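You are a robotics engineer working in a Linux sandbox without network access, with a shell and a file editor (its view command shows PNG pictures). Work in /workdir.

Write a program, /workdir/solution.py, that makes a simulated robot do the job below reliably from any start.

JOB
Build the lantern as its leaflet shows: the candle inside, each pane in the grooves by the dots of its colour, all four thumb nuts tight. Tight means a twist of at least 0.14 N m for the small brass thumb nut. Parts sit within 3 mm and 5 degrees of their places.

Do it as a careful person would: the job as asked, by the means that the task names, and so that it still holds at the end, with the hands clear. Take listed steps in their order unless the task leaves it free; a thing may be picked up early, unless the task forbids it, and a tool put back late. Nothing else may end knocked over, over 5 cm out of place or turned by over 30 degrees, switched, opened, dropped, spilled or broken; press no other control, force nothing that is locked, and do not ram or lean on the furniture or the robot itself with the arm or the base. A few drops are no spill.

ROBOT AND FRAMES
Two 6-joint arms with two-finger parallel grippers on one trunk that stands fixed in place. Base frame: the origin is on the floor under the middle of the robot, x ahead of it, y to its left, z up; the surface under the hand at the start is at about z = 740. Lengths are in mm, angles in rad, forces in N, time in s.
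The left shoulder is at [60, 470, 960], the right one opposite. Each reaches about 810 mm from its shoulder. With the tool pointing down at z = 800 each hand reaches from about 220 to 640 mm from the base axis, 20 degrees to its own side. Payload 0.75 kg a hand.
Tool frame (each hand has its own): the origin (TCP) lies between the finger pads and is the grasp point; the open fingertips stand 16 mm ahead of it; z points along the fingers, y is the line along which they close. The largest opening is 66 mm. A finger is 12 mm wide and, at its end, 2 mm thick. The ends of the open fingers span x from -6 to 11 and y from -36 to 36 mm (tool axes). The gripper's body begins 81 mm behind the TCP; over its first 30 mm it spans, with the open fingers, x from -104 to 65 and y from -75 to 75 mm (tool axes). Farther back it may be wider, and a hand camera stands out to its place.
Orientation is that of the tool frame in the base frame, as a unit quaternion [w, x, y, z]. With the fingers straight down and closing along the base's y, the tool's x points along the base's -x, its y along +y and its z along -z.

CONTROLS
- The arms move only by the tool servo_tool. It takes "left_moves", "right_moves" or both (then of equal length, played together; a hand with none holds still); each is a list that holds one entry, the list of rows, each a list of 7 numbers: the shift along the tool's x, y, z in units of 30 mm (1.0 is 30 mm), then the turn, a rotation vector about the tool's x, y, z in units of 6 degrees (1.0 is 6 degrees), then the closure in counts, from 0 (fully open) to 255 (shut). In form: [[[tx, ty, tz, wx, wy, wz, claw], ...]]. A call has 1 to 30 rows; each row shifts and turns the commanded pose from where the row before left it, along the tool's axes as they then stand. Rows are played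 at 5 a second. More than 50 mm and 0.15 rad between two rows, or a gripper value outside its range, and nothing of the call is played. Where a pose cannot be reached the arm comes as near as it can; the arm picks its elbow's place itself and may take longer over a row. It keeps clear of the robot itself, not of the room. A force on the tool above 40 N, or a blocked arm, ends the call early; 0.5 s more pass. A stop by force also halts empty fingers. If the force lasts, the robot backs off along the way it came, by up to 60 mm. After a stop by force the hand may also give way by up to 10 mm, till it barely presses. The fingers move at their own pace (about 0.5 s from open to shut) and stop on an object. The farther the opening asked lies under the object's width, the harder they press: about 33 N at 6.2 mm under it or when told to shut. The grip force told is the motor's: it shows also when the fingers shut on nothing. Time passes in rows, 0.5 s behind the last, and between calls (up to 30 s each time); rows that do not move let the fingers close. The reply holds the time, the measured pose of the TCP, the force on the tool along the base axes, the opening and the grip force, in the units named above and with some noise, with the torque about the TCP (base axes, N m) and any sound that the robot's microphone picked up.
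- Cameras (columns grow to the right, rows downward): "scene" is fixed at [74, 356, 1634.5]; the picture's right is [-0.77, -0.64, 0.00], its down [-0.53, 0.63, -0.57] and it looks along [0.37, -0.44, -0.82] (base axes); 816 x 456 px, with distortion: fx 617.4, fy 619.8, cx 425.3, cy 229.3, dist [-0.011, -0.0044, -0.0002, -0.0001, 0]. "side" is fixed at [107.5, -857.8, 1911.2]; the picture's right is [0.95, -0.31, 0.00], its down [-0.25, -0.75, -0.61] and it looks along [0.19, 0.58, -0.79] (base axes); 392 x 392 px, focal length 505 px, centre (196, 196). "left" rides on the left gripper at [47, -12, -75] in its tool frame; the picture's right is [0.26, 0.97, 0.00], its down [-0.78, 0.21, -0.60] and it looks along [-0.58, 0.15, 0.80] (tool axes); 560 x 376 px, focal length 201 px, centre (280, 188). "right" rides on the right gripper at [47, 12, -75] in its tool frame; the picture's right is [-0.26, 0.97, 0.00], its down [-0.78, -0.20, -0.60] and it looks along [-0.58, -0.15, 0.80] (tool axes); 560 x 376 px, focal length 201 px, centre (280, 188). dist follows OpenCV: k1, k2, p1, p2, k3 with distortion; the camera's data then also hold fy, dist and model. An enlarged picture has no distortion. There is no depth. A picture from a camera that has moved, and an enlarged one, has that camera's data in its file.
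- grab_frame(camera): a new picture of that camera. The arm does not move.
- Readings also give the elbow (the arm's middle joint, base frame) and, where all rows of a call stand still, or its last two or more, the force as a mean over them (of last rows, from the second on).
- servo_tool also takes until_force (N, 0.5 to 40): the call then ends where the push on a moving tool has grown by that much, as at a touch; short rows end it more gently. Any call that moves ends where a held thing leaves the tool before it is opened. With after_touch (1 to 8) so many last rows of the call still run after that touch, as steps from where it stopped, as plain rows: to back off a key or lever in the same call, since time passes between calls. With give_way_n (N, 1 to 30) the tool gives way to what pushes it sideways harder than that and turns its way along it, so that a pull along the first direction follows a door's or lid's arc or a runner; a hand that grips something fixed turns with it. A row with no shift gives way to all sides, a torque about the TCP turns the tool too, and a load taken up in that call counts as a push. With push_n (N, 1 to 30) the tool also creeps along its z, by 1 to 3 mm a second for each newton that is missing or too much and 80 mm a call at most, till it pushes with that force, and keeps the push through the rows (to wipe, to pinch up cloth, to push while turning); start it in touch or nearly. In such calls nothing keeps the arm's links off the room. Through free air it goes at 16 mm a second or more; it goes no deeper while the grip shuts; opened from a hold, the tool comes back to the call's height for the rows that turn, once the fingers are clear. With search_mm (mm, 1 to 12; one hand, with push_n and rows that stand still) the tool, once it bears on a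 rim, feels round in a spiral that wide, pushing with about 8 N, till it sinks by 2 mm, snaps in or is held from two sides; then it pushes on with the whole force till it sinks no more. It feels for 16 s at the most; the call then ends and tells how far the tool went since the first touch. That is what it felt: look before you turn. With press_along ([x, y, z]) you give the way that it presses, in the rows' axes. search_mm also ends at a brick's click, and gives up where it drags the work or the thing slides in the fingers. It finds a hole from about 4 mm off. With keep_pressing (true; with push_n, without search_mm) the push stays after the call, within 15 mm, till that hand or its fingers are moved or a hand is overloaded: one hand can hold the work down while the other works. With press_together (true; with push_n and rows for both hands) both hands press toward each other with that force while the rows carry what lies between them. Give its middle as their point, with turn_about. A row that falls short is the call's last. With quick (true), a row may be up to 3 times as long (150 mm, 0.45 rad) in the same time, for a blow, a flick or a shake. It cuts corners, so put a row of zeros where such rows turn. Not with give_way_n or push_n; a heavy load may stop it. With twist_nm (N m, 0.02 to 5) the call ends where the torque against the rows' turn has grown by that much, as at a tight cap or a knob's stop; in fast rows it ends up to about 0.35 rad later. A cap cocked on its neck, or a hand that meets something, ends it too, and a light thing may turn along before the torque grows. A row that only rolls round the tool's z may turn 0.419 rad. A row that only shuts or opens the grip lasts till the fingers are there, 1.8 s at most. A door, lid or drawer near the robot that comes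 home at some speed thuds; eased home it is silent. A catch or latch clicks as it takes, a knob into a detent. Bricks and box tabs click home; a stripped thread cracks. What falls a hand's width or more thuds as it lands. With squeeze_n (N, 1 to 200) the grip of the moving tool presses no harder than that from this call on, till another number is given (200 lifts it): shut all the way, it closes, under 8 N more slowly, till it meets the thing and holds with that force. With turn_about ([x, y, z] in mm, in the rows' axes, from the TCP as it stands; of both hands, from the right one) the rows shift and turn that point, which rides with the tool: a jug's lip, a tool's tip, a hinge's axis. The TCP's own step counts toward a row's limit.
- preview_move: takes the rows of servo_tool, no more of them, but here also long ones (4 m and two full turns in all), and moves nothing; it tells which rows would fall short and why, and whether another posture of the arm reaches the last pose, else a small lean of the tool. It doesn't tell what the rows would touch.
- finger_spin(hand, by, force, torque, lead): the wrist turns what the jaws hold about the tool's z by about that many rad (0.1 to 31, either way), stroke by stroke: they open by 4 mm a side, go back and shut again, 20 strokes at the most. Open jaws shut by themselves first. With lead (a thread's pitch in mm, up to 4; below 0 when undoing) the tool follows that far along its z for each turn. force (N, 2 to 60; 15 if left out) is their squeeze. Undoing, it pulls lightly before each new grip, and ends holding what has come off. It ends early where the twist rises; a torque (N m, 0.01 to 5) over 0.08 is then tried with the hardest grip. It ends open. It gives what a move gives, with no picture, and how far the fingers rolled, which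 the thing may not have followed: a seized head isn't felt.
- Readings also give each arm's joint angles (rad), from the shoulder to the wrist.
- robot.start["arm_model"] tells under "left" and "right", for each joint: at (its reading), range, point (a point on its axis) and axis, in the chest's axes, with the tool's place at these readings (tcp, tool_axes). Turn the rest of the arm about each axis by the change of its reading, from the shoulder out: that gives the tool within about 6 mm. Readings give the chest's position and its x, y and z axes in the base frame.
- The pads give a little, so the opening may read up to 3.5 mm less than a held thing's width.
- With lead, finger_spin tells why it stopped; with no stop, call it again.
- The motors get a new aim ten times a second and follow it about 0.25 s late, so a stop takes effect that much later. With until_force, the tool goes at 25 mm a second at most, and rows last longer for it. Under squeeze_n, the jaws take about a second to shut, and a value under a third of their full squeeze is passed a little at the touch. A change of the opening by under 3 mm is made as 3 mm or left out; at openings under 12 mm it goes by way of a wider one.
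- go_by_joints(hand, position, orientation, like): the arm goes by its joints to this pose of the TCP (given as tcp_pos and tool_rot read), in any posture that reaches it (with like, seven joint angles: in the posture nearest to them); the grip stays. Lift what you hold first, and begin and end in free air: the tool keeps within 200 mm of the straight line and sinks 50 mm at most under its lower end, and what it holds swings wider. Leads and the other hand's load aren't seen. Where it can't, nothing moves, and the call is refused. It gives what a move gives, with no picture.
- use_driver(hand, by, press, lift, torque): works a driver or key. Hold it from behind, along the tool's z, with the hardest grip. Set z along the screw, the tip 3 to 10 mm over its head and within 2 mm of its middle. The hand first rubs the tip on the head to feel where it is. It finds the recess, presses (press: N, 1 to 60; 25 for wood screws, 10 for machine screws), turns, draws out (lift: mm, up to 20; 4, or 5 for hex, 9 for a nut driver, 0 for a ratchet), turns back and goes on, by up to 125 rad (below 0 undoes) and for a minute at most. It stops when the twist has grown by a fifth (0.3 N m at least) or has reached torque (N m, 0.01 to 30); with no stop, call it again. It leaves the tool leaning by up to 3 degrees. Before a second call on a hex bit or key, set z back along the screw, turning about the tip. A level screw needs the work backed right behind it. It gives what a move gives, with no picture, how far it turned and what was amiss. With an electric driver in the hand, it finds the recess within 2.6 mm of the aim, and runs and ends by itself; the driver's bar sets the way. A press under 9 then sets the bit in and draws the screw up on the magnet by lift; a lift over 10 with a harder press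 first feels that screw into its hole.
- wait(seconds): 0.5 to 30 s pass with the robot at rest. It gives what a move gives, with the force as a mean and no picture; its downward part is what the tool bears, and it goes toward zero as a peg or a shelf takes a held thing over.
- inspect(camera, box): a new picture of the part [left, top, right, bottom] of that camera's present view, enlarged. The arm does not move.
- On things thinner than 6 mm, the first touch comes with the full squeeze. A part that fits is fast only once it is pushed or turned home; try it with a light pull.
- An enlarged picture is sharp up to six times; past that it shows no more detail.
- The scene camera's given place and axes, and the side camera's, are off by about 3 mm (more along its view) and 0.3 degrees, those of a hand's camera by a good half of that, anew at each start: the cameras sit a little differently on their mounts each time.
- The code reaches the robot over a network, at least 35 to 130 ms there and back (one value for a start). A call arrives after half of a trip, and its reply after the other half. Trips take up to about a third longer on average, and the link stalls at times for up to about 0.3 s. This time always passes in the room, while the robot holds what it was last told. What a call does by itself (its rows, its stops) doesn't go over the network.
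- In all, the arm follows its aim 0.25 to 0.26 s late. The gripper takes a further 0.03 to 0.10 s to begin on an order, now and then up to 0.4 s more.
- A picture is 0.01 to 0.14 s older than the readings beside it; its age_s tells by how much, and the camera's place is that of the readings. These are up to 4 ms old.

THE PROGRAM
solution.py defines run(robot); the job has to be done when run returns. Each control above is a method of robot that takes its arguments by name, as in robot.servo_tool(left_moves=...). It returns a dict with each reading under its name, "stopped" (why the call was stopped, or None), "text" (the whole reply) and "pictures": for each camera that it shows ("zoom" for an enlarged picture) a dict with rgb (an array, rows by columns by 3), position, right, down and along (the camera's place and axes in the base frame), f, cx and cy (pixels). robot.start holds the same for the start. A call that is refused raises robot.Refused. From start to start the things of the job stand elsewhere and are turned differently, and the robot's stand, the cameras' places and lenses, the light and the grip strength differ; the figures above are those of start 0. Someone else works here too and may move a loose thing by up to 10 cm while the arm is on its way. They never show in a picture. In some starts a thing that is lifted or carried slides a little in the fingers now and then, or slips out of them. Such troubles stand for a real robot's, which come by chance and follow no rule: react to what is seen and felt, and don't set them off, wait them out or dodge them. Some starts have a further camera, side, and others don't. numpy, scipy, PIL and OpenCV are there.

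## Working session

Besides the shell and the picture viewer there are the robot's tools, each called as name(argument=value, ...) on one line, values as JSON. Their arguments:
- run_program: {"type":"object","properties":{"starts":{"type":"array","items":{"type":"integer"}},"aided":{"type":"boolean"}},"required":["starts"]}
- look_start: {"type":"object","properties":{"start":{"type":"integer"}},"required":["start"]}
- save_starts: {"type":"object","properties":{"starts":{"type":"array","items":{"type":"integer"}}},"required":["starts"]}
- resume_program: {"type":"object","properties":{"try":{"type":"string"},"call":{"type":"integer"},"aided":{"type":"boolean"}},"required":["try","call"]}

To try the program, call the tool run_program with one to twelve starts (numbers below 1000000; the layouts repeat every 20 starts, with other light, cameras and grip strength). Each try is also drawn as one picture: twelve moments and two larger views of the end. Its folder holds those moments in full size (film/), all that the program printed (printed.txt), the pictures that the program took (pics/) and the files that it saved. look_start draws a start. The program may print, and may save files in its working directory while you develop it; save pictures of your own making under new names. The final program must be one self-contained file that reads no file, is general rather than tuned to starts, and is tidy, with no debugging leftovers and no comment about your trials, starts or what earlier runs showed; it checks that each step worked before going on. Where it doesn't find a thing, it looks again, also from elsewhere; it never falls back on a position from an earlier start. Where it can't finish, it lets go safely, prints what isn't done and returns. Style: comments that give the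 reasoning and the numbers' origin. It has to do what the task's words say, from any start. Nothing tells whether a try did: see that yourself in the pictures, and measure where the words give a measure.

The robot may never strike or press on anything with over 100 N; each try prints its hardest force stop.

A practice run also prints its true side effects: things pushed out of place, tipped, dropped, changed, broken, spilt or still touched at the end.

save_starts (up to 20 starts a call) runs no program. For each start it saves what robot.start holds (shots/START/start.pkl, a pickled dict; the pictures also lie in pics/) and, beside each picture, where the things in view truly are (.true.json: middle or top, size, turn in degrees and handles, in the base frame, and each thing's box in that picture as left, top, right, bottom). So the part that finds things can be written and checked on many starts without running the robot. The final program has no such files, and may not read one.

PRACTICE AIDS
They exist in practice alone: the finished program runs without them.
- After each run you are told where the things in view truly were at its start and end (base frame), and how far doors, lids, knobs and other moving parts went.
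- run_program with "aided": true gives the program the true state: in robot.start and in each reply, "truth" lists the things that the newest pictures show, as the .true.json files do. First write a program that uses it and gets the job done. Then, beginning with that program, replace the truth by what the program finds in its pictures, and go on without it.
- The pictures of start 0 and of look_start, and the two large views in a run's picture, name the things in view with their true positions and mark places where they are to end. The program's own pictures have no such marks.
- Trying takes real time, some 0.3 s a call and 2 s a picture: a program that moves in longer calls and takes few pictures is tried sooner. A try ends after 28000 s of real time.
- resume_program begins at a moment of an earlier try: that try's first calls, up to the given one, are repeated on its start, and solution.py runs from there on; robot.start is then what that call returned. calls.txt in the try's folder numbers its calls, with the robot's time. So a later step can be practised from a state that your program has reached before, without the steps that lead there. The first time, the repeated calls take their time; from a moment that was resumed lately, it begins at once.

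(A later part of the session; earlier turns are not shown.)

run_program(starts=[104,108,110,111,112,113,114,115,116,117,118,119])

```text
start 104: the program ran to its end; ended at 2584 s after 1568 calls; force stops 0; side effects: none; picture: runs/045_start104/film.png
truly, at the start (base frame, mm): weighted lantern base middle [493.0, 48.0, 812.0], turned -83.0 degrees; grooved post middle [550.0, -185.0, 800.0], turned -92.0 degrees; grooved post middle [549.0, -237.0, 800.0], turned -92.0 degrees; grooved post middle [547.0, -289.0, 800.0], turned -92.0 degrees; grooved post middle [546.0, -341.0, 800.0], turned -92.0 degrees; red pane middle [446.0, 316.0, 798.0], turned 24.0 degrees; yellow pane middle [426.0, 362.0, 798.0], turned 24.0 degrees; blue pane middle [487.0, 225.0, 798.0], turned 24.0 degrees; green pane middle [467.0, 271.0, 798.0], turned 24.0 degrees; battery candle middle [367.0, 95.0, 761.0], turned -20.0 degrees; lantern roof middle [417.0, -299.0, 759.0], turned -95.0 degrees; small brass thumb nut middle [468.0, -72.0, 748.0], turned -39.0 degrees; small brass thumb nut middle [348.0, -85.0, 748.0], turned 133.0 degrees; small brass thumb nut middle [378.0, 36.0, 748.0], turned -151.0 degrees; small brass thumb nut middle [545.0, -125.0, 748.0], turned 177.0 degrees; folded blue t-shirt middle [385.0, -835.0, 771.0], turned -89.0 degrees
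truly, at the end (base frame, mm): weighted lantern base middle [387.0, -128.0, 812.0], turned -112.0 degrees; grooved post middle [326.0, -154.0, 812.0], turned -22.0 degrees; grooved post middle [413.0, -189.0, 812.0], turned -112.0 degrees; grooved post middle [361.0, -67.0, 812.0], turned -111.0 degrees; grooved post middle [448.0, -102.0, 812.0], turned -111.0 degrees; red pane middle [343.0, -111.0, 814.0], turned 68.0 degrees; yellow pane middle [370.0, -171.0, 814.0], turned 159.0 degrees; blue pane middle [431.0, -145.0, 814.0], turned -112.0 degrees; green pane middle [405.0, -85.0, 814.0], turned -22.0 degrees; battery candle middle [387.0, -128.0, 779.0], turned 36.0 degrees; lantern roof middle [387.0, -128.0, 885.0], turned -112.0 degrees; small brass thumb nut middle [413.0, -189.0, 884.0], turned -28.0 degrees; small brass thumb nut middle [326.0, -154.0, 884.0], turned -84.0 degrees; small brass thumb nut middle [361.0, -67.0, 884.0], turned -36.0 degrees; small brass thumb nut middle [448.0, -102.0, 884.0], turned 114.0 degrees; large brass thumb nut middle [330.0, 555.0, 749.0], turned 90.0 degrees
A nut was twisted with 0.13 N m, and has settled to an estimated 0.18 N m.
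A nut was twisted with 0.15 N m, and has settled to an estimated 0.19 N m.
A nut was twisted with 0.14 N m, and has settled to an estimated 0.18 N m.
A nut was twisted with 0.12 N m, and has settled to an estimated 0.18 N m.
The lantern is built.

start 108: the program ran to its end; ended at 2993 s after 1706 calls; force stops 0; side effects: none; picture: runs/045_start108/film.png
truly, at the start (base frame, mm): weighted lantern base middle [484.0, 17.0, 812.0], turned -95.0 degrees; grooved post middle [537.0, -232.0, 800.0], turned -85.0 degrees; grooved post middle [541.0, -284.0, 800.0], turned -85.0 degrees; grooved post middle [545.0, -336.0, 800.0], turned -85.0 degrees; grooved post middle [550.0, -388.0, 800.0], turned -85.0 degrees; red pane middle [501.0, 271.0, 798.0], turned -16.0 degrees; yellow pane middle [515.0, 319.0, 798.0], turned -16.0 degrees; blue pane middle [472.0, 175.0, 798.0], turned -16.0 degrees; green pane middle [486.0, 223.0, 798.0], turned -16.0 degrees; battery candle middle [358.0, -15.0, 761.0], turned -57.0 degrees; lantern roof middle [414.0, -301.0, 759.0], turned -87.0 degrees; small brass thumb nut middle [393.0, -116.0, 748.0], turned -72.0 degrees; small brass thumb nut middle [395.0, -178.0, 748.0], turned 89.0 degrees; small brass thumb nut middle [467.0, -119.0, 748.0], turned -17.0 degrees; small brass thumb nut middle [555.0, -161.0, 748.0], turned 105.0 degrees; post holder middle [543.0, -310.0, 753.0], turned -85.0 degrees
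truly, at the end (base frame, mm): weighted lantern base middle [378.0, -148.0, 812.0], turned -92.0 degrees; grooved post middle [330.0, -193.0, 812.0], turned -93.0 degrees; grooved post middle [334.0, -99.0, 812.0], turned 178.0 degrees; grooved post middle [423.0, -197.0, 812.0], turned 175.0 degrees; grooved post middle [427.0, -103.0, 812.0], turned -179.0 degrees; red pane middle [332.0, -146.0, 814.0], turned 88.0 degrees; yellow pane middle [376.0, -195.0, 814.0], turned 178.0 degrees; blue pane middle [425.0, -149.0, 814.0], turned -92.0 degrees; green pane middle [380.0, -101.0, 814.0], turned -3.0 degrees; battery candle middle [378.0, -147.0, 779.0], turned -37.0 degrees; lantern roof middle [378.0, -148.0, 885.0], turned -92.0 degrees; small brass thumb nut middle [427.0, -103.0, 884.0], turned -142.0 degrees; small brass thumb nut middle [423.0, -197.0, 884.0], turned 105.0 degrees; small brass thumb nut middle [333.0, -99.0, 884.0], turned 58.0 degrees; small brass thumb nut middle [330.0, -193.0, 884.0], turned 124.0 degrees; pane holder middle [493.0, 247.0, 753.0], turned -106.0 degrees
Trouble: the nut isn't at [ 399. -112.] any more
A nut was twisted with 0.11 N m, and has settled to an estimated 0.18 N m.
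A nut was twisted with 0.12 N m, and has settled to an estimated 0.18 N m.
A nut was twisted with 0.13 N m, and has settled to an estimated 0.18 N m.
A nut was twisted with 0.09 N m, and has settled to an estimated 0.18 N m.
The lantern is built.

start 110: the program ran to its end; ended at 2931 s after 1660 calls; force stops 0; side effects: none; picture: runs/045_start110/film.png
truly, at the start (base frame, mm): weighted lantern base middle [460.0, 10.0, 812.0], turned -90.0 degrees; grooved post middle [502.0, -181.0, 800.0], turned -91.0 degrees; grooved post middle [501.0, -233.0, 800.0], turned -91.0 degrees; grooved post middle [501.0, -285.0, 800.0], turned -91.0 degrees; grooved post middle [500.0, -337.0, 800.0], turned -91.0 degrees; red pane middle [396.0, 282.0, 798.0], turned 16.0 degrees; yellow pane middle [383.0, 330.0, 798.0], turned 16.0 degrees; blue pane middle [423.0, 186.0, 798.0], turned 16.0 degrees; green pane middle [410.0, 234.0, 798.0], turned 16.0 degrees; battery candle middle [312.0, -1.0, 761.0], turned -16.0 degrees; lantern roof middle [370.0, -322.0, 759.0], turned 85.0 degrees; small brass thumb nut middle [324.0, -91.0, 748.0], turned 121.0 degrees; small brass thumb nut middle [411.0, -220.0, 748.0], turned 125.0 degrees; small brass thumb nut middle [344.0, -155.0, 748.0], turned 86.0 degrees; small brass thumb nut middle [460.0, -108.0, 748.0], turned -160.0 degrees; pane holder middle [403.0, 258.0, 753.0], turned -74.0 degrees
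truly, at the end (base frame, mm): weighted lantern base middle [344.0, -103.0, 812.0], turned -104.0 degrees; grooved post middle [288.0, -137.0, 812.0], turned -14.0 degrees; grooved post middle [378.0, -159.0, 812.0], turned 165.0 degrees; grooved post middle [310.0, -46.0, 812.0], turned -104.0 degrees; grooved post middle [401.0, -68.0, 812.0], turned -102.0 degrees; red pane middle [299.0, -92.0, 814.0], turned 76.0 degrees; yellow pane middle [334.0, -148.0, 814.0], turned 166.0 degrees; blue pane middle [390.0, -114.0, 814.0], turned -105.0 degrees; green pane middle [356.0, -58.0, 814.0], turned -14.0 degrees; battery candle middle [345.0, -103.0, 779.0], turned 103.0 degrees; lantern roof middle [344.0, -103.0, 885.0], turned 76.0 degrees; small brass thumb nut middle [287.0, -137.0, 884.0], turned 11.0 degrees; small brass thumb nut middle [401.0, -68.0, 884.0], turned 64.0 degrees; small brass thumb nut middle [379.0, -160.0, 884.0], turned -17.0 degrees; small brass thumb nut middle [310.0, -46.0, 884.0], turned 88.0 degrees; large brass thumb nut middle [280.0, 555.0, 749.0], turned 90.0 degrees
Trouble: the nut isn't at [ 341. -157.] any more
Trouble: the fingers missed the nut on its rod
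A nut was twisted with 0.13 N m, and has settled to an estimated 0.18 N m.
A nut was twisted with 0.11 N m, and has settled to an estimated 0.18 N m.
A nut was twisted with 0.10 N m, and has settled to an estimated 0.18 N m.
A nut was twisted with 0.17 N m, and has settled to an estimated 0.19 N m.
The lantern is built.

start 111: the program ran to its end; ended at 1942 s after 1169 calls; force stops 0; side effects: none; picture: runs/045_start111/film.png
truly, at the start (base frame, mm): weighted lantern base middle [444.0, -164.0, 812.0], turned 170.0 degrees; grooved post middle [485.0, -372.0, 800.0], turned -87.0 degrees; grooved post middle [488.0, -424.0, 800.0], turned -87.0 degrees; grooved post middle [491.0, -476.0, 800.0], turned -87.0 degrees; grooved post middle [494.0, -528.0, 800.0], turned -87.0 degrees; red pane middle [435.0, 121.0, 798.0], turned 16.0 degrees; yellow pane middle [422.0, 169.0, 798.0], turned 16.0 degrees; blue pane middle [462.0, 25.0, 798.0], turned 16.0 degrees; green pane middle [448.0, 73.0, 798.0], turned 16.0 degrees; battery candle middle [314.0, -27.0, 761.0], turned 140.0 degrees; lantern roof middle [332.0, -504.0, 759.0], turned -85.0 degrees; small brass thumb nut middle [316.0, -188.0, 748.0], turned -57.0 degrees; small brass thumb nut middle [297.0, -398.0, 748.0], turned 132.0 degrees; small brass thumb nut middle [372.0, -271.0, 748.0], turned -33.0 degrees; small brass thumb nut middle [484.0, -287.0, 748.0], turned 120.0 degrees; white button middle [415.0, 534.0, 747.0], turned 90.0 degrees
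truly, at the end (base frame, mm): weighted lantern base middle [427.0, -167.0, 812.0], turned 148.0 degrees; grooved post middle [443.0, -231.0, 812.0], turned -31.0 degrees; grooved post middle [492.0, -151.0, 812.0], turned -123.0 degrees; grooved post middle [412.0, -102.0, 812.0], turned -121.0 degrees; grooved post middle [363.0, -182.0, 812.0], turned -34.0 degrees; red pane middle [452.0, -127.0, 814.0], turned -31.0 degrees; yellow pane middle [387.0, -143.0, 814.0], turned 58.0 degrees; blue pane middle [403.0, -207.0, 814.0], turned 149.0 degrees; green pane middle [467.0, -191.0, 814.0], turned -122.0 degrees; battery candle middle [427.0, -167.0, 779.0], turned 132.0 degrees; lantern roof middle [427.0, -166.0, 885.0], turned -31.0 degrees; small brass thumb nut middle [412.0, -102.0, 884.0], turned 174.0 degrees; small brass thumb nut middle [492.0, -151.0, 884.0], turned 170.0 degrees; small brass thumb nut middle [363.0, -182.0, 884.0], turned 94.0 degrees; small brass thumb nut middle [443.0, -231.0, 884.0], turned 25.0 degrees; post holder middle [489.0, -450.0, 753.0], turned -87.0 degrees
Trouble: the post isn't at [ 488. -422.] any more
Trouble: the right hand was held up on its way to the red pane
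A nut was twisted with 0.20 N m, and has settled to an estimated 0.23 N m.
A nut was twisted with 0.15 N m, and has settled to an estimated 0.18 N m.
A nut was twisted with 0.21 N m, and has settled to an estimated 0.24 N m.
A nut was twisted with 0.21 N m, and has settled to an estimated 0.24 N m.
The lantern is built.

start 112: the program ran to its end; ended at 1747 s after 1087 calls; force stops 0; side effects: none; picture: runs/045_start112/film.png
truly, at the start (base frame, mm): weighted lantern base middle [462.0, -113.0, 812.0], turned 84.0 degrees; grooved post middle [500.0, -266.0, 800.0], turned -92.0 degrees; grooved post middle [498.0, -318.0, 800.0], turned -92.0 degrees; grooved post middle [496.0, -370.0, 800.0], turned -92.0 degrees; grooved post middle [494.0, -422.0, 800.0], turned -92.0 degrees; red pane middle [414.0, 187.0, 798.0], turned -7.0 degrees; yellow pane middle [420.0, 236.0, 798.0], turned -7.0 degrees; blue pane middle [401.0, 87.0, 798.0], turned -7.0 degrees; green pane middle [407.0, 137.0, 798.0], turned -7.0 degrees; battery candle middle [326.0, -45.0, 761.0], turned -59.0 degrees; lantern roof middle [368.0, -395.0, 759.0], turned -93.0 degrees; small brass thumb nut middle [340.0, -147.0, 748.0], turned 99.0 degrees; small brass thumb nut middle [277.0, -218.0, 748.0], turned 121.0 degrees; small brass thumb nut middle [393.0, -223.0, 748.0], turned 81.0 degrees; small brass thumb nut middle [313.0, -280.0, 748.0], turned -44.0 degrees; post holder middle [497.0, -344.0, 753.0], turned -92.0 degrees
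truly, at the end (base frame, mm): weighted lantern base middle [404.0, -151.0, 812.0], turned 115.0 degrees; grooved post middle [382.0, -214.0, 812.0], turned -67.0 degrees; grooved post middle [342.0, -128.0, 812.0], turned -155.0 degrees; grooved post middle [467.0, -174.0, 812.0], turned -157.0 degrees; grooved post middle [427.0, -89.0, 812.0], turned -152.0 degrees; red pane middle [448.0, -131.0, 814.0], turned -64.0 degrees; yellow pane middle [384.0, -109.0, 814.0], turned 25.0 degrees; blue pane middle [363.0, -171.0, 814.0], turned 116.0 degrees; green pane middle [424.0, -193.0, 814.0], turned 25.0 degrees; battery candle middle [405.0, -151.0, 779.0], turned -78.0 degrees; lantern roof middle [404.0, -151.0, 885.0], turned -65.0 degrees; small brass thumb nut middle [342.0, -128.0, 884.0], turned 34.0 degrees; small brass thumb nut middle [427.0, -89.0, 884.0], turned -79.0 degrees; small brass thumb nut middle [382.0, -213.0, 884.0], turned -25.0 degrees; small brass thumb nut middle [467.0, -174.0, 884.0], turned -19.0 degrees; pane holder middle [410.0, 162.0, 753.0], turned -97.0 degrees
Trouble: the nut isn't at [ 399. -220.] any more
A nut was twisted with 0.21 N m, and has settled to an estimated 0.24 N m.
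A nut was twisted with 0.20 N m, and has settled to an estimated 0.22 N m.
A nut was twisted with 0.16 N m, and has settled to an estimated 0.19 N m.
A nut was twisted with 0.21 N m, and has settled to an estimated 0.24 N m.
The lantern is built.

start 113: the program ran to its end; ended at 2292 s after 1313 calls; force stops 0; side effects: none; picture: runs/045_start113/film.png
truly, at the start (base frame, mm): weighted lantern base middle [451.0, 62.0, 812.0], turned 104.0 degrees; grooved post middle [511.0, -189.0, 800.0], turned -80.0 degrees; grooved post middle [520.0, -240.0, 800.0], turned -80.0 degrees; grooved post middle [529.0, -291.0, 800.0], turned -80.0 degrees; grooved post middle [539.0, -342.0, 800.0], turned -80.0 degrees; red pane middle [531.0, 317.0, 798.0], turned 0.0 degrees; yellow pane middle [531.0, 367.0, 798.0], turned 0.0 degrees; blue pane middle [532.0, 217.0, 798.0], turned 0.0 degrees; green pane middle [531.0, 267.0, 798.0], turned 0.0 degrees; battery candle middle [360.0, 189.0, 761.0], turned -51.0 degrees; lantern roof middle [390.0, -310.0, 759.0], turned -92.0 degrees; small brass thumb nut middle [341.0, -22.0, 748.0], turned -4.0 degrees; small brass thumb nut middle [398.0, -138.0, 748.0], turned 52.0 degrees; small brass thumb nut middle [440.0, -60.0, 748.0], turned 62.0 degrees; small brass thumb nut middle [554.0, -89.0, 748.0], turned 77.0 degrees; pane holder middle [531.0, 292.0, 753.0], turned -90.0 degrees
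truly, at the end (base frame, mm): weighted lantern base middle [369.0, -113.0, 812.0], turned 104.0 degrees; grooved post middle [335.0, -170.0, 812.0], turned -78.0 degrees; grooved post middle [312.0, -79.0, 812.0], turned -167.0 degrees; grooved post middle [426.0, -148.0, 812.0], turned -167.0 degrees; grooved post middle [404.0, -56.0, 812.0], turned -163.0 degrees; red pane middle [416.0, -101.0, 814.0], turned -76.0 degrees; yellow pane middle [359.0, -68.0, 814.0], turned 14.0 degrees; blue pane middle [324.0, -124.0, 814.0], turned 104.0 degrees; green pane middle [381.0, -159.0, 814.0], turned 14.0 degrees; battery candle middle [369.0, -113.0, 779.0], turned 9.0 degrees; lantern roof middle [370.0, -113.0, 885.0], turned -76.0 degrees; small brass thumb nut middle [313.0, -79.0, 884.0], turned 128.0 degrees; small brass thumb nut middle [335.0, -170.0, 884.0], turned -97.0 degrees; small brass thumb nut middle [404.0, -57.0, 884.0], turned -55.0 degrees; large brass thumb nut middle [330.0, 605.0, 749.0], turned 90.0 degrees; red rosette middle [415.0, 605.0, 745.0], turned -90.0 degrees
Trouble: the yellow pane stands 7 mm too high
A nut was twisted with 0.19 N m, and has settled to an estimated 0.22 N m.
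A nut was twisted with 0.22 N m, and has settled to an estimated 0.25 N m.
A nut was twisted with 0.22 N m, and has settled to an estimated 0.25 N m.
A nut was twisted with 0.19 N m, and has settled to an estimated 0.22 N m.
The lantern is built.

start 114: the program ran to its end; ended at 2344 s after 1381 calls; force stops 0; side effects: none; picture: runs/045_start114/film.png
truly, at the start (base frame, mm): weighted lantern base middle [494.0, -14.0, 812.0], turned -92.0 degrees; grooved post middle [559.0, -132.0, 800.0], turned -78.0 degrees; grooved post middle [570.0, -183.0, 800.0], turned -78.0 degrees; grooved post middle [580.0, -234.0, 800.0], turned -78.0 degrees; grooved post middle [591.0, -285.0, 800.0], turned -78.0 degrees; red pane middle [512.0, 261.0, 798.0], turned 15.0 degrees; yellow pane middle [499.0, 309.0, 798.0], turned 15.0 degrees; blue pane middle [538.0, 165.0, 798.0], turned 15.0 degrees; green pane middle [525.0, 213.0, 798.0], turned 15.0 degrees; battery candle middle [406.0, 198.0, 761.0], turned 76.0 degrees; lantern roof middle [437.0, -306.0, 759.0], turned 3.0 degrees; small brass thumb nut middle [374.0, -78.0, 748.0], turned -35.0 degrees; small brass thumb nut middle [402.0, -143.0, 748.0], turned -97.0 degrees; small brass thumb nut middle [477.0, -142.0, 748.0], turned -134.0 degrees; small brass thumb nut middle [415.0, -207.0, 748.0], turned 72.0 degrees; pane holder middle [518.0, 237.0, 753.0], turned -75.0 degrees
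truly, at the end (base frame, mm): weighted lantern base middle [388.0, -137.0, 812.0], turned -75.0 degrees; grooved post middle [355.0, -195.0, 812.0], turned -75.0 degrees; grooved post middle [330.0, -104.0, 812.0], turned -165.0 degrees; grooved post middle [446.0, -170.0, 812.0], turned -165.0 degrees; grooved post middle [421.0, -80.0, 812.0], turned -163.0 degrees; red pane middle [344.0, -150.0, 814.0], turned 105.0 degrees; yellow pane middle [400.0, -182.0, 814.0], turned -164.0 degrees; blue pane middle [434.0, -124.0, 814.0], turned -75.0 degrees; green pane middle [376.0, -92.0, 814.0], turned 15.0 degrees; battery candle middle [388.0, -136.0, 779.0], turned -42.0 degrees; lantern roof middle [388.0, -137.0, 885.0], turned 15.0 degrees; small brass thumb nut middle [445.0, -170.0, 884.0], turned 157.0 degrees; small brass thumb nut middle [355.0, -195.0, 884.0], turned 175.0 degrees; small brass thumb nut middle [421.0, -80.0, 884.0], turned 103.0 degrees; small brass thumb nut middle [330.0, -104.0, 884.0], turned 22.0 degrees; pane holder middle [518.0, 237.0, 753.0], turned -75.0 degrees
Trouble: the post won't go in
A nut was twisted with 0.14 N m, and has settled to an estimated 0.18 N m.
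A nut was twisted with 0.14 N m, and has settled to an estimated 0.18 N m.
A nut was twisted with 0.17 N m, and has settled to an estimated 0.19 N m.
A nut was twisted with 0.20 N m, and has settled to an estimated 0.22 N m.
The lantern is built.

start 115: the program ran to its end; ended at 3193 s after 1933 calls; force stops 0; side effects: none; picture: runs/045_start115/film.png
truly, at the start (base frame, mm): weighted lantern base middle [358.0, 54.0, 812.0], turned 96.0 degrees; grooved post middle [436.0, -88.0, 800.0], turned -95.0 degrees; grooved post middle [431.0, -140.0, 800.0], turned -95.0 degrees; grooved post middle [426.0, -192.0, 800.0], turned -95.0 degrees; grooved post middle [421.0, -244.0, 800.0], turned -95.0 degrees; red pane middle [409.0, 285.0, 798.0], turned 4.0 degrees; yellow pane middle [405.0, 335.0, 798.0], turned 4.0 degrees; blue pane middle [415.0, 185.0, 798.0], turned 4.0 degrees; green pane middle [412.0, 235.0, 798.0], turned 4.0 degrees; battery candle middle [272.0, 169.0, 761.0], turned -111.0 degrees; lantern roof middle [293.0, -267.0, 759.0], turned 13.0 degrees; small brass thumb nut middle [247.0, 57.0, 748.0], turned 174.0 degrees; small brass thumb nut middle [271.0, -54.0, 748.0], turned -123.0 degrees; small brass thumb nut middle [327.0, -78.0, 748.0], turned 106.0 degrees; small brass thumb nut middle [319.0, -134.0, 748.0], turned 167.0 degrees; post holder middle [429.0, -166.0, 753.0], turned -95.0 degrees
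truly, at the end (base frame, mm): weighted lantern base middle [287.0, -68.0, 812.0], turned 106.0 degrees; grooved post middle [255.0, -125.0, 812.0], turned -74.0 degrees; grooved post middle [345.0, -100.0, 812.0], turned -166.0 degrees; grooved post middle [229.0, -35.0, 812.0], turned -74.0 degrees; grooved post middle [320.0, -10.0, 812.0], turned -74.0 degrees; red pane middle [332.0, -56.0, 814.0], turned -74.0 degrees; yellow pane middle [275.0, -23.0, 814.0], turned 15.0 degrees; blue pane middle [242.0, -81.0, 814.0], turned 106.0 degrees; green pane middle [300.0, -113.0, 814.0], turned -164.0 degrees; battery candle middle [287.0, -68.0, 779.0], turned 62.0 degrees; lantern roof middle [287.0, -68.0, 885.0], turned 16.0 degrees; small brass thumb nut middle [320.0, -10.0, 884.0], turned -59.0 degrees; small brass thumb nut middle [255.0, -126.0, 884.0], turned 13.0 degrees; small brass thumb nut middle [229.0, -35.0, 884.0], turned -62.0 degrees; small brass thumb nut middle [345.0, -100.0, 884.0], turned -60.0 degrees; red rosette middle [315.0, 605.0, 745.0], turned -90.0 degrees
Trouble: the nut isn't at [269. -56.] any more
A nut was twisted with 0.21 N m, and has settled to an estimated 0.24 N m.
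A nut was twisted with 0.14 N m, and has settled to an estimated 0.18 N m.
A nut was twisted with 0.19 N m, and has settled to an estimated 0.22 N m.
A nut was twisted with 0.16 N m, and has settled to an estimated 0.18 N m.
The lantern is built.

start 116: the program ran to its end; ended at 2107 s after 1291 calls; force stops 0; side effects: none; picture: runs/045_start116/film.png
truly, at the start (base frame, mm): weighted lantern base middle [476.0, -162.0, 812.0], turned -94.0 degrees; grooved post middle [597.0, -267.0, 800.0], turned -90.0 degrees; grooved post middle [597.0, -319.0, 800.0], turned -90.0 degrees; grooved post middle [597.0, -371.0, 800.0], turned -90.0 degrees; grooved post middle [597.0, -423.0, 800.0], turned -90.0 degrees; red pane middle [538.0, 69.0, 798.0], turned 8.0 degrees; yellow pane middle [531.0, 118.0, 798.0], turned 8.0 degrees; blue pane middle [553.0, -30.0, 798.0], turned 8.0 degrees; green pane middle [546.0, 19.0, 798.0], turned 8.0 degrees; battery candle middle [411.0, 26.0, 761.0], turned -134.0 degrees; lantern roof middle [459.0, -516.0, 759.0], turned -10.0 degrees; small brass thumb nut middle [525.0, -344.0, 748.0], turned 104.0 degrees; small brass thumb nut middle [422.0, -331.0, 748.0], turned 15.0 degrees; small brass thumb nut middle [585.0, -165.0, 748.0], turned 73.0 degrees; small brass thumb nut middle [465.0, -288.0, 748.0], turned 127.0 degrees; pane holder middle [542.0, 44.0, 753.0], turned -82.0 degrees
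truly, at the end (base frame, mm): weighted lantern base middle [443.0, -223.0, 812.0], turned -122.0 degrees; grooved post middle [379.0, -238.0, 812.0], turned -122.0 degrees; grooved post middle [428.0, -158.0, 812.0], turned -122.0 degrees; grooved post middle [458.0, -287.0, 812.0], turned 146.0 degrees; grooved post middle [508.0, -207.0, 812.0], turned 151.0 degrees; red pane middle [404.0, -197.0, 814.0], turned 58.0 degrees; yellow pane middle [418.0, -261.0, 814.0], turned 148.0 degrees; blue pane middle [483.0, -247.0, 814.0], turned 58.0 degrees; green pane middle [467.0, -182.0, 814.0], turned -32.0 degrees; battery candle middle [443.0, -222.0, 779.0], turned -167.0 degrees; lantern roof middle [442.0, -222.0, 885.0], turned -32.0 degrees; small brass thumb nut middle [458.0, -287.0, 884.0], turned 72.0 degrees; small brass thumb nut middle [378.0, -238.0, 884.0], turned 166.0 degrees; small brass thumb nut middle [427.0, -158.0, 884.0], turned -2.0 degrees; small brass thumb nut middle [507.0, -207.0, 884.0], turned -54.0 degrees; red rosette middle [465.0, 405.0, 745.0], turned -90.0 degrees
Trouble: the right hand was held up on its way to the blue pane
A nut was twisted with 0.16 N m, and has settled to an estimated 0.20 N m.
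A nut was twisted with 0.13 N m, and has settled to an estimated 0.18 N m.
A nut was twisted with 0.19 N m, and has settled to an estimated 0.21 N m.
A nut was twisted with 0.13 N m, and has settled to an estimated 0.18 N m.
The lantern is built.

start 117: the program ran to its end; ended at 2010 s after 1249 calls; force stops 0; side effects: none; picture: runs/045_start117/film.png
truly, at the start (base frame, mm): weighted lantern base middle [512.0, -11.0, 812.0], turned -92.0 degrees; grooved post middle [515.0, -217.0, 800.0], turned -83.0 degrees; grooved post middle [521.0, -269.0, 800.0], turned -83.0 degrees; grooved post middle [528.0, -321.0, 800.0], turned -83.0 degrees; grooved post middle [534.0, -372.0, 800.0], turned -83.0 degrees; red pane middle [499.0, 229.0, 798.0], turned 11.0 degrees; yellow pane middle [489.0, 279.0, 798.0], turned 11.0 degrees; blue pane middle [518.0, 131.0, 798.0], turned 11.0 degrees; green pane middle [508.0, 180.0, 798.0], turned 11.0 degrees; battery candle middle [369.0, 154.0, 761.0], turned 80.0 degrees; lantern roof middle [385.0, -315.0, 759.0], turned 15.0 degrees; small brass thumb nut middle [406.0, -16.0, 748.0], turned 3.0 degrees; small brass thumb nut middle [401.0, -197.0, 748.0], turned -151.0 degrees; small brass thumb nut middle [530.0, -125.0, 748.0], turned 127.0 degrees; small brass thumb nut middle [387.0, -114.0, 748.0], turned 84.0 degrees; pane holder middle [504.0, 205.0, 753.0], turned -79.0 degrees
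truly, at the end (base frame, mm): weighted lantern base middle [374.0, -111.0, 812.0], turned -97.0 degrees; grooved post middle [322.0, -152.0, 812.0], turned -7.0 degrees; grooved post middle [414.0, -163.0, 812.0], turned 172.0 degrees; grooved post middle [333.0, -58.0, 812.0], turned -96.0 degrees; grooved post middle [426.0, -70.0, 812.0], turned -97.0 degrees; red pane middle [328.0, -106.0, 814.0], turned 83.0 degrees; yellow pane middle [368.0, -157.0, 814.0], turned 173.0 degrees; blue pane middle [420.0, -117.0, 814.0], turned -97.0 degrees; green pane middle [379.0, -64.0, 814.0], turned -7.0 degrees; battery candle middle [374.0, -111.0, 779.0], turned -175.0 degrees; lantern roof middle [373.0, -111.0, 885.0], turned 83.0 degrees; small brass thumb nut middle [426.0, -70.0, 884.0], turned -165.0 degrees; small brass thumb nut middle [415.0, -163.0, 884.0], turned 145.0 degrees; small brass thumb nut middle [321.0, -152.0, 884.0], turned -76.0 degrees; small brass thumb nut middle [332.0, -59.0, 884.0], turned -128.0 degrees; pane holder middle [504.0, 205.0, 753.0], turned -79.0 degrees
Trouble: the nut isn't at [ 523. -121.] any more
A nut was twisted with 0.18 N m, and has settled to an estimated 0.21 N m.
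A nut was twisted with 0.17 N m, and has settled to an estimated 0.20 N m.
A nut was twisted with 0.18 N m, and has settled to an estimated 0.20 N m.
A nut was twisted with 0.19 N m, and has settled to an estimated 0.21 N m.
The lantern is built.

start 118: the program ran to its end; ended at 2085 s after 1298 calls; force stops 0; side effects: none; picture: runs/045_start118/film.png
truly, at the start (base frame, mm): weighted lantern base middle [440.0, 32.0, 812.0], turned -90.0 degrees; grooved post middle [501.0, -191.0, 800.0], turned -93.0 degrees; grooved post middle [499.0, -243.0, 800.0], turned -93.0 degrees; grooved post middle [496.0, -295.0, 800.0], turned -93.0 degrees; grooved post middle [494.0, -347.0, 800.0], turned -93.0 degrees; red pane middle [469.0, 269.0, 798.0], turned -6.0 degrees; yellow pane middle [474.0, 319.0, 798.0], turned -6.0 degrees; blue pane middle [459.0, 170.0, 798.0], turned -6.0 degrees; green pane middle [464.0, 219.0, 798.0], turned -6.0 degrees; battery candle middle [319.0, 121.0, 761.0], turned 97.0 degrees; lantern roof middle [346.0, -300.0, 759.0], turned -160.0 degrees; small brass thumb nut middle [364.0, -79.0, 748.0], turned 13.0 degrees; small brass thumb nut middle [334.0, -181.0, 748.0], turned 83.0 degrees; small brass thumb nut middle [481.0, -91.0, 748.0], turned -176.0 degrees; small brass thumb nut middle [294.0, -71.0, 748.0], turned -118.0 degrees; pane holder middle [467.0, 244.0, 753.0], turned -96.0 degrees
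truly, at the end (base frame, mm): weighted lantern base middle [325.0, -84.0, 812.0], turned -98.0 degrees; grooved post middle [272.0, -124.0, 812.0], turned -8.0 degrees; grooved post middle [365.0, -136.0, 812.0], turned 172.0 degrees; grooved post middle [285.0, -30.0, 812.0], turned -97.0 degrees; grooved post middle [377.0, -43.0, 812.0], turned -96.0 degrees; red pane middle [279.0, -76.0, 814.0], turned 82.0 degrees; yellow pane middle [318.0, -130.0, 814.0], turned 172.0 degrees; blue pane middle [371.0, -90.0, 814.0], turned -98.0 degrees; green pane middle [330.0, -37.0, 814.0], turned -8.0 degrees; battery candle middle [324.0, -83.0, 779.0], turned -47.0 degrees; lantern roof middle [325.0, -83.0, 885.0], turned -98.0 degrees; small brass thumb nut middle [377.0, -44.0, 884.0], turned -82.0 degrees; small brass thumb nut middle [272.0, -124.0, 884.0], turned 65.0 degrees; small brass thumb nut middle [284.0, -31.0, 884.0], turned -50.0 degrees; small brass thumb nut middle [365.0, -137.0, 884.0], turned -31.0 degrees; pane holder middle [467.0, 244.0, 753.0], turned -96.0 degrees
A nut was twisted with 0.20 N m, and has settled to an estimated 0.23 N m.
A nut was twisted with 0.17 N m, and has settled to an estimated 0.19 N m.
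A nut was twisted with 0.15 N m, and has settled to an estimated 0.19 N m.
A nut was twisted with 0.21 N m, and has settled to an estimated 0.24 N m.
The lantern is built.

start 119: the program ran to its end; ended at 3569 s after 2177 calls; force stops 0; side effects: none; picture: runs/045_start119/film.png
truly, at the start (base frame, mm): weighted lantern base middle [383.0, 38.0, 812.0], turned -29.0 degrees; grooved post middle [495.0, -187.0, 800.0], turned -90.0 degrees; grooved post middle [495.0, -239.0, 800.0], turned -90.0 degrees; grooved post middle [495.0, -291.0, 800.0], turned -90.0 degrees; grooved post middle [495.0, -343.0, 800.0], turned -90.0 degrees; red pane middle [421.0, 298.0, 798.0], turned 12.0 degrees; yellow pane middle [410.0, 347.0, 798.0], turned 12.0 degrees; blue pane middle [442.0, 201.0, 798.0], turned 12.0 degrees; green pane middle [431.0, 249.0, 798.0], turned 12.0 degrees; battery candle middle [295.0, 209.0, 761.0], turned -165.0 degrees; lantern roof middle [379.0, -335.0, 759.0], turned -87.0 degrees; small brass thumb nut middle [326.0, -131.0, 748.0], turned 74.0 degrees; small brass thumb nut middle [335.0, -199.0, 748.0], turned 154.0 degrees; small brass thumb nut middle [407.0, -78.0, 748.0], turned -166.0 degrees; small brass thumb nut middle [435.0, -182.0, 748.0], turned -41.0 degrees; pane holder middle [426.0, 274.0, 753.0], turned -78.0 degrees
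truly, at the end (base frame, mm): weighted lantern base middle [369.0, -92.0, 812.0], turned -63.0 degrees; grooved post middle [348.0, -156.0, 812.0], turned -63.0 degrees; grooved post middle [306.0, -71.0, 812.0], turned -152.0 degrees; grooved post middle [432.0, -112.0, 812.0], turned -154.0 degrees; grooved post middle [389.0, -28.0, 812.0], turned -150.0 degrees; red pane middle [327.0, -113.0, 814.0], turned 117.0 degrees; yellow pane middle [390.0, -134.0, 814.0], turned 28.0 degrees; blue pane middle [411.0, -71.0, 814.0], turned -63.0 degrees; green pane middle [348.0, -50.0, 814.0], turned 27.0 degrees; battery candle middle [369.0, -92.0, 779.0], turned 176.0 degrees; lantern roof middle [369.0, -92.0, 885.0], turned -63.0 degrees; small brass thumb nut middle [348.0, -155.0, 884.0], turned -38.0 degrees; small brass thumb nut middle [306.0, -71.0, 884.0], turned 85.0 degrees; small brass thumb nut middle [389.0, -28.0, 884.0], turned 61.0 degrees; small brass thumb nut middle [432.0, -112.0, 884.0], turned -43.0 degrees; large brass thumb nut middle [280.0, 555.0, 749.0], turned 90.0 degrees
A nut was twisted with 0.10 N m, and has settled to an estimated 0.18 N m.
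A nut was twisted with 0.12 N m, and has settled to an estimated 0.18 N m.
A nut was twisted with 0.08 N m, and has settled to an estimated 0.16 N m.
A nut was twisted with 0.10 N m, and has settled to an estimated 0.18 N m.
The lantern is built.
```

```bash
cd /workdir; ls runs/045_start111 | tr '\n' ' '; for s in 110 111 113 114 116; do echo == $s; grep -B7 -A1 TROUBLE runs/045_start$s/note.txt | grep -v "checkpoint" | cut -c1-175 | tail -22; done
```

```text
calls.txt ck_10post.pkl ck_11post.pkl ck_12post.pkl ck_13green.pkl ck_14blue.pkl ck_15yellow.pkl ck_18red.pkl ck_19roof.pkl ck_1cal.pkl ck_20nut.pkl ck_21nut.pkl ck_22nut.pkl ck_23nut.pkl ck_2survey.pkl ck_3tow.pkl ck_4candle.pkl ck_7survey.pkl ck_8tow.pkl ck_9post.pkl film film.png log.pkl note.txt pics printed.txt solution.py == 110
[121|61] look_at_load nut at [ 0.2 -0.6 13.8] foot [ 0.3 -0.6 19.3] lean [-0.2  0. ] w 18.7 [0.7]
[122|61] height_over 2.0 off [-0.8 -0.9  2.   0.1  0.2 -0. ] F [-6.3, -4.2, 3.2]
[123|61] height_over -0.5 off [-0.3 -1.1 -0.5  0.   0.2  0.1] F [-5.8, -6.6, 3.9]
[124|61] height_over -1.2 off [ 0.9 -1.1 -1.2 -0.1 -0.2 -0. ] F [1.5, 0.9, 6.1]
[125|61] height_over -1.3 off [ 0.9 -1.2 -1.3 -0.1 -0.1  0.1] F [-2.5, -0.6, 11.3]
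[129|62] look_again nut [ 332.8 -219.8] moved 1.0 [0.62]
[129|62] plan_ferry nut [ 341. -157.] right 34 [316. 148.]
[133|63] TROUBLE 3tow Trouble("the nut isn't at [ 341. -157.] any more") advance draw_base_near clear_way ferry take look_again
[140|66] confirm nut True fallen 0 [ 414. -174.  740.] [0.39, 0.28, 0.38, 0.34, 0.17, 0.38, 0.44, 0.41]
--
[767|188] roll 0.07 q -2.52 T 0.126 False
[768|188] roll 0.07 q -2.45 T 0.205 False
[769|188] roll 0.07 q -2.37 T 0.194 False
[770|188] roll 0.07 q -2.29 T 0.094 False
[770|188] twist 0.119 w 18.7 grip 25.1
[773|188] roll -0.57 q -2.86 T 0.041 False
[788|189] trim [ 3.   1.2  1.  -0.3 -0.2 -0. ] -> [ 1.1  0.7 -9.7 -1.   0.4 -0.2] 14 False
[790|189] TROUBLE 17nut Trouble('the fingers missed the nut on its rod') advance set_nut tighten_logged tighten grip_nut_anew
[796|190] look_at_roof [350.9 -96.1 761.4   0.   -0.1 -89.4] [0, 25]
== 111
[176|74] height_over -0.5 off [-0.1  0.  -0.5  0.   0.1 -0.1] F [-8.9, -7.1, 9.4]
[176|74] height_over -0.5 off [-0.1  0.  -0.5  0.   0.1 -0.1] F [-8.9, -7.1, 9.4]
[176|74] height_over -0.5 off [-0.1  0.  -0.5  0.   0.1 -0.1] F [-8.9, -7.1, 9.4]
[177|74] height_over -0.4 off [ 0.2 -0.3 -0.4 -0.1  0.  -0.1] F [-10.6, -8.3, 6.8]
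[178|74] height_over -0.7 off [ 1.4 -1.2 -0.7 -0.3 -0.2 -0.1] F [2.0, 1.3, 13.3]
[182|75] shows_in_place candle True []
[185|76] TROUBLE 5post Trouble("the post isn't at [ 488. -422.] any more") advance set_post take look_again
[192|79] confirm post
--
[468|148] trim [ 0.2 -0.7  0.   0.1  0.   0.1] -> [ 0.2 -0.7  0.   0.1  0.   0.1] 0 True
[470|148] trim [ 0.6 -1.4  0.4  0.2  0.2 -0.5] -> [ 0.1 -0.8  0.1  0.3  0.2 -0.3] 1 True
[473|149] look_at_load red pane at [-29.3   0.   24. ] foot [57.5  0.  57.3] lean [-69.  -0.] w 1.8 [0.89]
[473|149] plan_hand_over left[305.6  29.  797.    0.    0.  -63.8] [ 10.   0. 139.   0. 180.   0.] [ 10.   0.  93.   0. 180.   0.]
[476|150] look_at_face left 0.85 lean [-68.7  -0. ] at [-33.   -0.   74.2]
[479|151] look_at_offer right [0.86] off [-0.4  0.7  0.2  0.2 -0.1  0.1]
[479|151] trim [-0.4 -0.4 -0.  -0.8  0.   0. ] -> [-0.4 -0.4 -0.  -0.8  0.   0. ] 0 True
[482|151] TROUBLE 16red Trouble('the right hand was held up on its way to the red pane') advance set_pane hand_over close_on
[488|152] look_at_base [ 430.4 -160.8  761.9   -0.2    0.1  160.1] [63, 6, 18, 18]
== 113
[507|156] height_over 110.4 off [  1.1   0.6 110.4   0.2  -0.5   0.3] F [-3.7, -3.5, -3.7]
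[508|156] height_over 95.1 off [-1.1 -0.4 95.1 -0.5  1.   0.3] F [-6.3, -8.4, 0.5]
[509|156] trim [-0.3  0.1 -0.5  0.1 -0.1 -0.1] -> [-0.3  0.1 -0.5  0.1 -0.1 -0.1] 0 True
[509|156] height_over 12.5 off [-0.1 -0.4 12.5 -0.1  0.2  0.1] F [0.6, 2.3, 4.4]
[510|156] height_over 6.7 off [ 1.   0.7  6.7  0.2 -0.1 -0.1] F [0.4, 2.1, 13.2]
[511|156] height_over 6.7 off [ 1.1  0.8  6.7  0.2 -0.1 -0.1] F [2.4, 4.0, 10.0]
[512|156] height_over 6.6 off [ 1.2  1.1  6.6  0.3 -0.1 -0.1] F [5.4, 5.4, 15.8]
[513|156] TROUBLE 11yellow Trouble('the yellow pane stands 7 mm too high') advance set_pane set_in
[515|156] plan_hand_over right[439.9  43.  802.6  13.8  -4.7 -52.7] [-78.    0.   83.6   0.  102.1   0. ] [-33.    0.   74.    0.  102.1   0. ]
== 114
[375|125] look_at_load post at [ 0.  -0.  -0.6] foot [ 9.5 -0.  76.9] lean [-6.9 -0. ] w 17.2 [0.65, 0.65, 0.63]
[377|125] trim [ 0.4  0.8 -3.7  1.1 -1.5 -0. ] -> [-0.3  0.6  0.2 -0.2 -0.1 -0.2] 2 True
[378|126] look_at_base [ 395.6 -134.4  761.9    0.1    0.   -69.4] [117]
[379|127] look_at_load post at [ 0.3  0.1 -0.8] foot [ 9.5  0.1 76.6] lean [-6.8 -0. ] w 17.2 [0.64, 0.61, 0.62]
[379|127] trim [ 0.3  0.6 -0.1 -0.2 -0.  -0.6] -> [ 0.3  0.6 -0.1 -0.2 -0.  -0.6] 0 True
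[379|127] height_over 131.1 off [ -0.3   0.5 131.1   0.7   0.6   0.6] F [-0.1, 0.4, -1.8]
[380|127] height_over 121.2 off [  0.    0.1 121.2  -0.2   0.    0.6] F [-2.8, -4.6, 0.7]
[381|127] TROUBLE 7post Trouble("the post won't go in") advance set_post set_in enter
[385|128] look_at_base [ 395.5 -134.3  762.5    0.    -0.1  -69.4] [124]
== 116
[370|123] trim [-1.  -0.5 -0.5 -0.7  0.8  0.5] -> [-1.  -0.5 -0.5 -0.7  0.8  0.5] 0 True
[376|123] trim [ 1.1 -2.4  1.1 -0.3  0.1  0.2] -> [ 0.5  0.3  0.3 -0.3  0.2 -0.2] 5 True
[380|124] look_at_load blue pane at [-25.7   0.   28.1] foot [65.2  0.  47.9] lean [-77.7  -0. ] w 1.8 [0.97]
[381|124] plan_hand_over left[424.6 -51.6 797.   -0.   -0.  122.5] [-10.   0. 139. 180.  -0.   0.] [-10.   0.  93. 180.  -0.   0.]
[384|125] look_at_face left 0.95 lean [-77.  -0.] at [33.5  0.  74.1]
[387|126] look_at_offer right [0.95] off [-0.5  0.   0.1 -0.6  0.  -0. ]
[387|126] trim [-0.7 -0.3 -0.   0.7 -0.5  0. ] -> [-0.7 -0.3 -0.   0.7 -0.5  0. ] 0 True
[390|126] TROUBLE 10blue Trouble('the right hand was held up on its way to the blue pane') advance set_pane hand_over close_on
[396|127] look_at_base [ 445.4 -199.3  761.9   -0.1   -0.   -97.4] [93]
```

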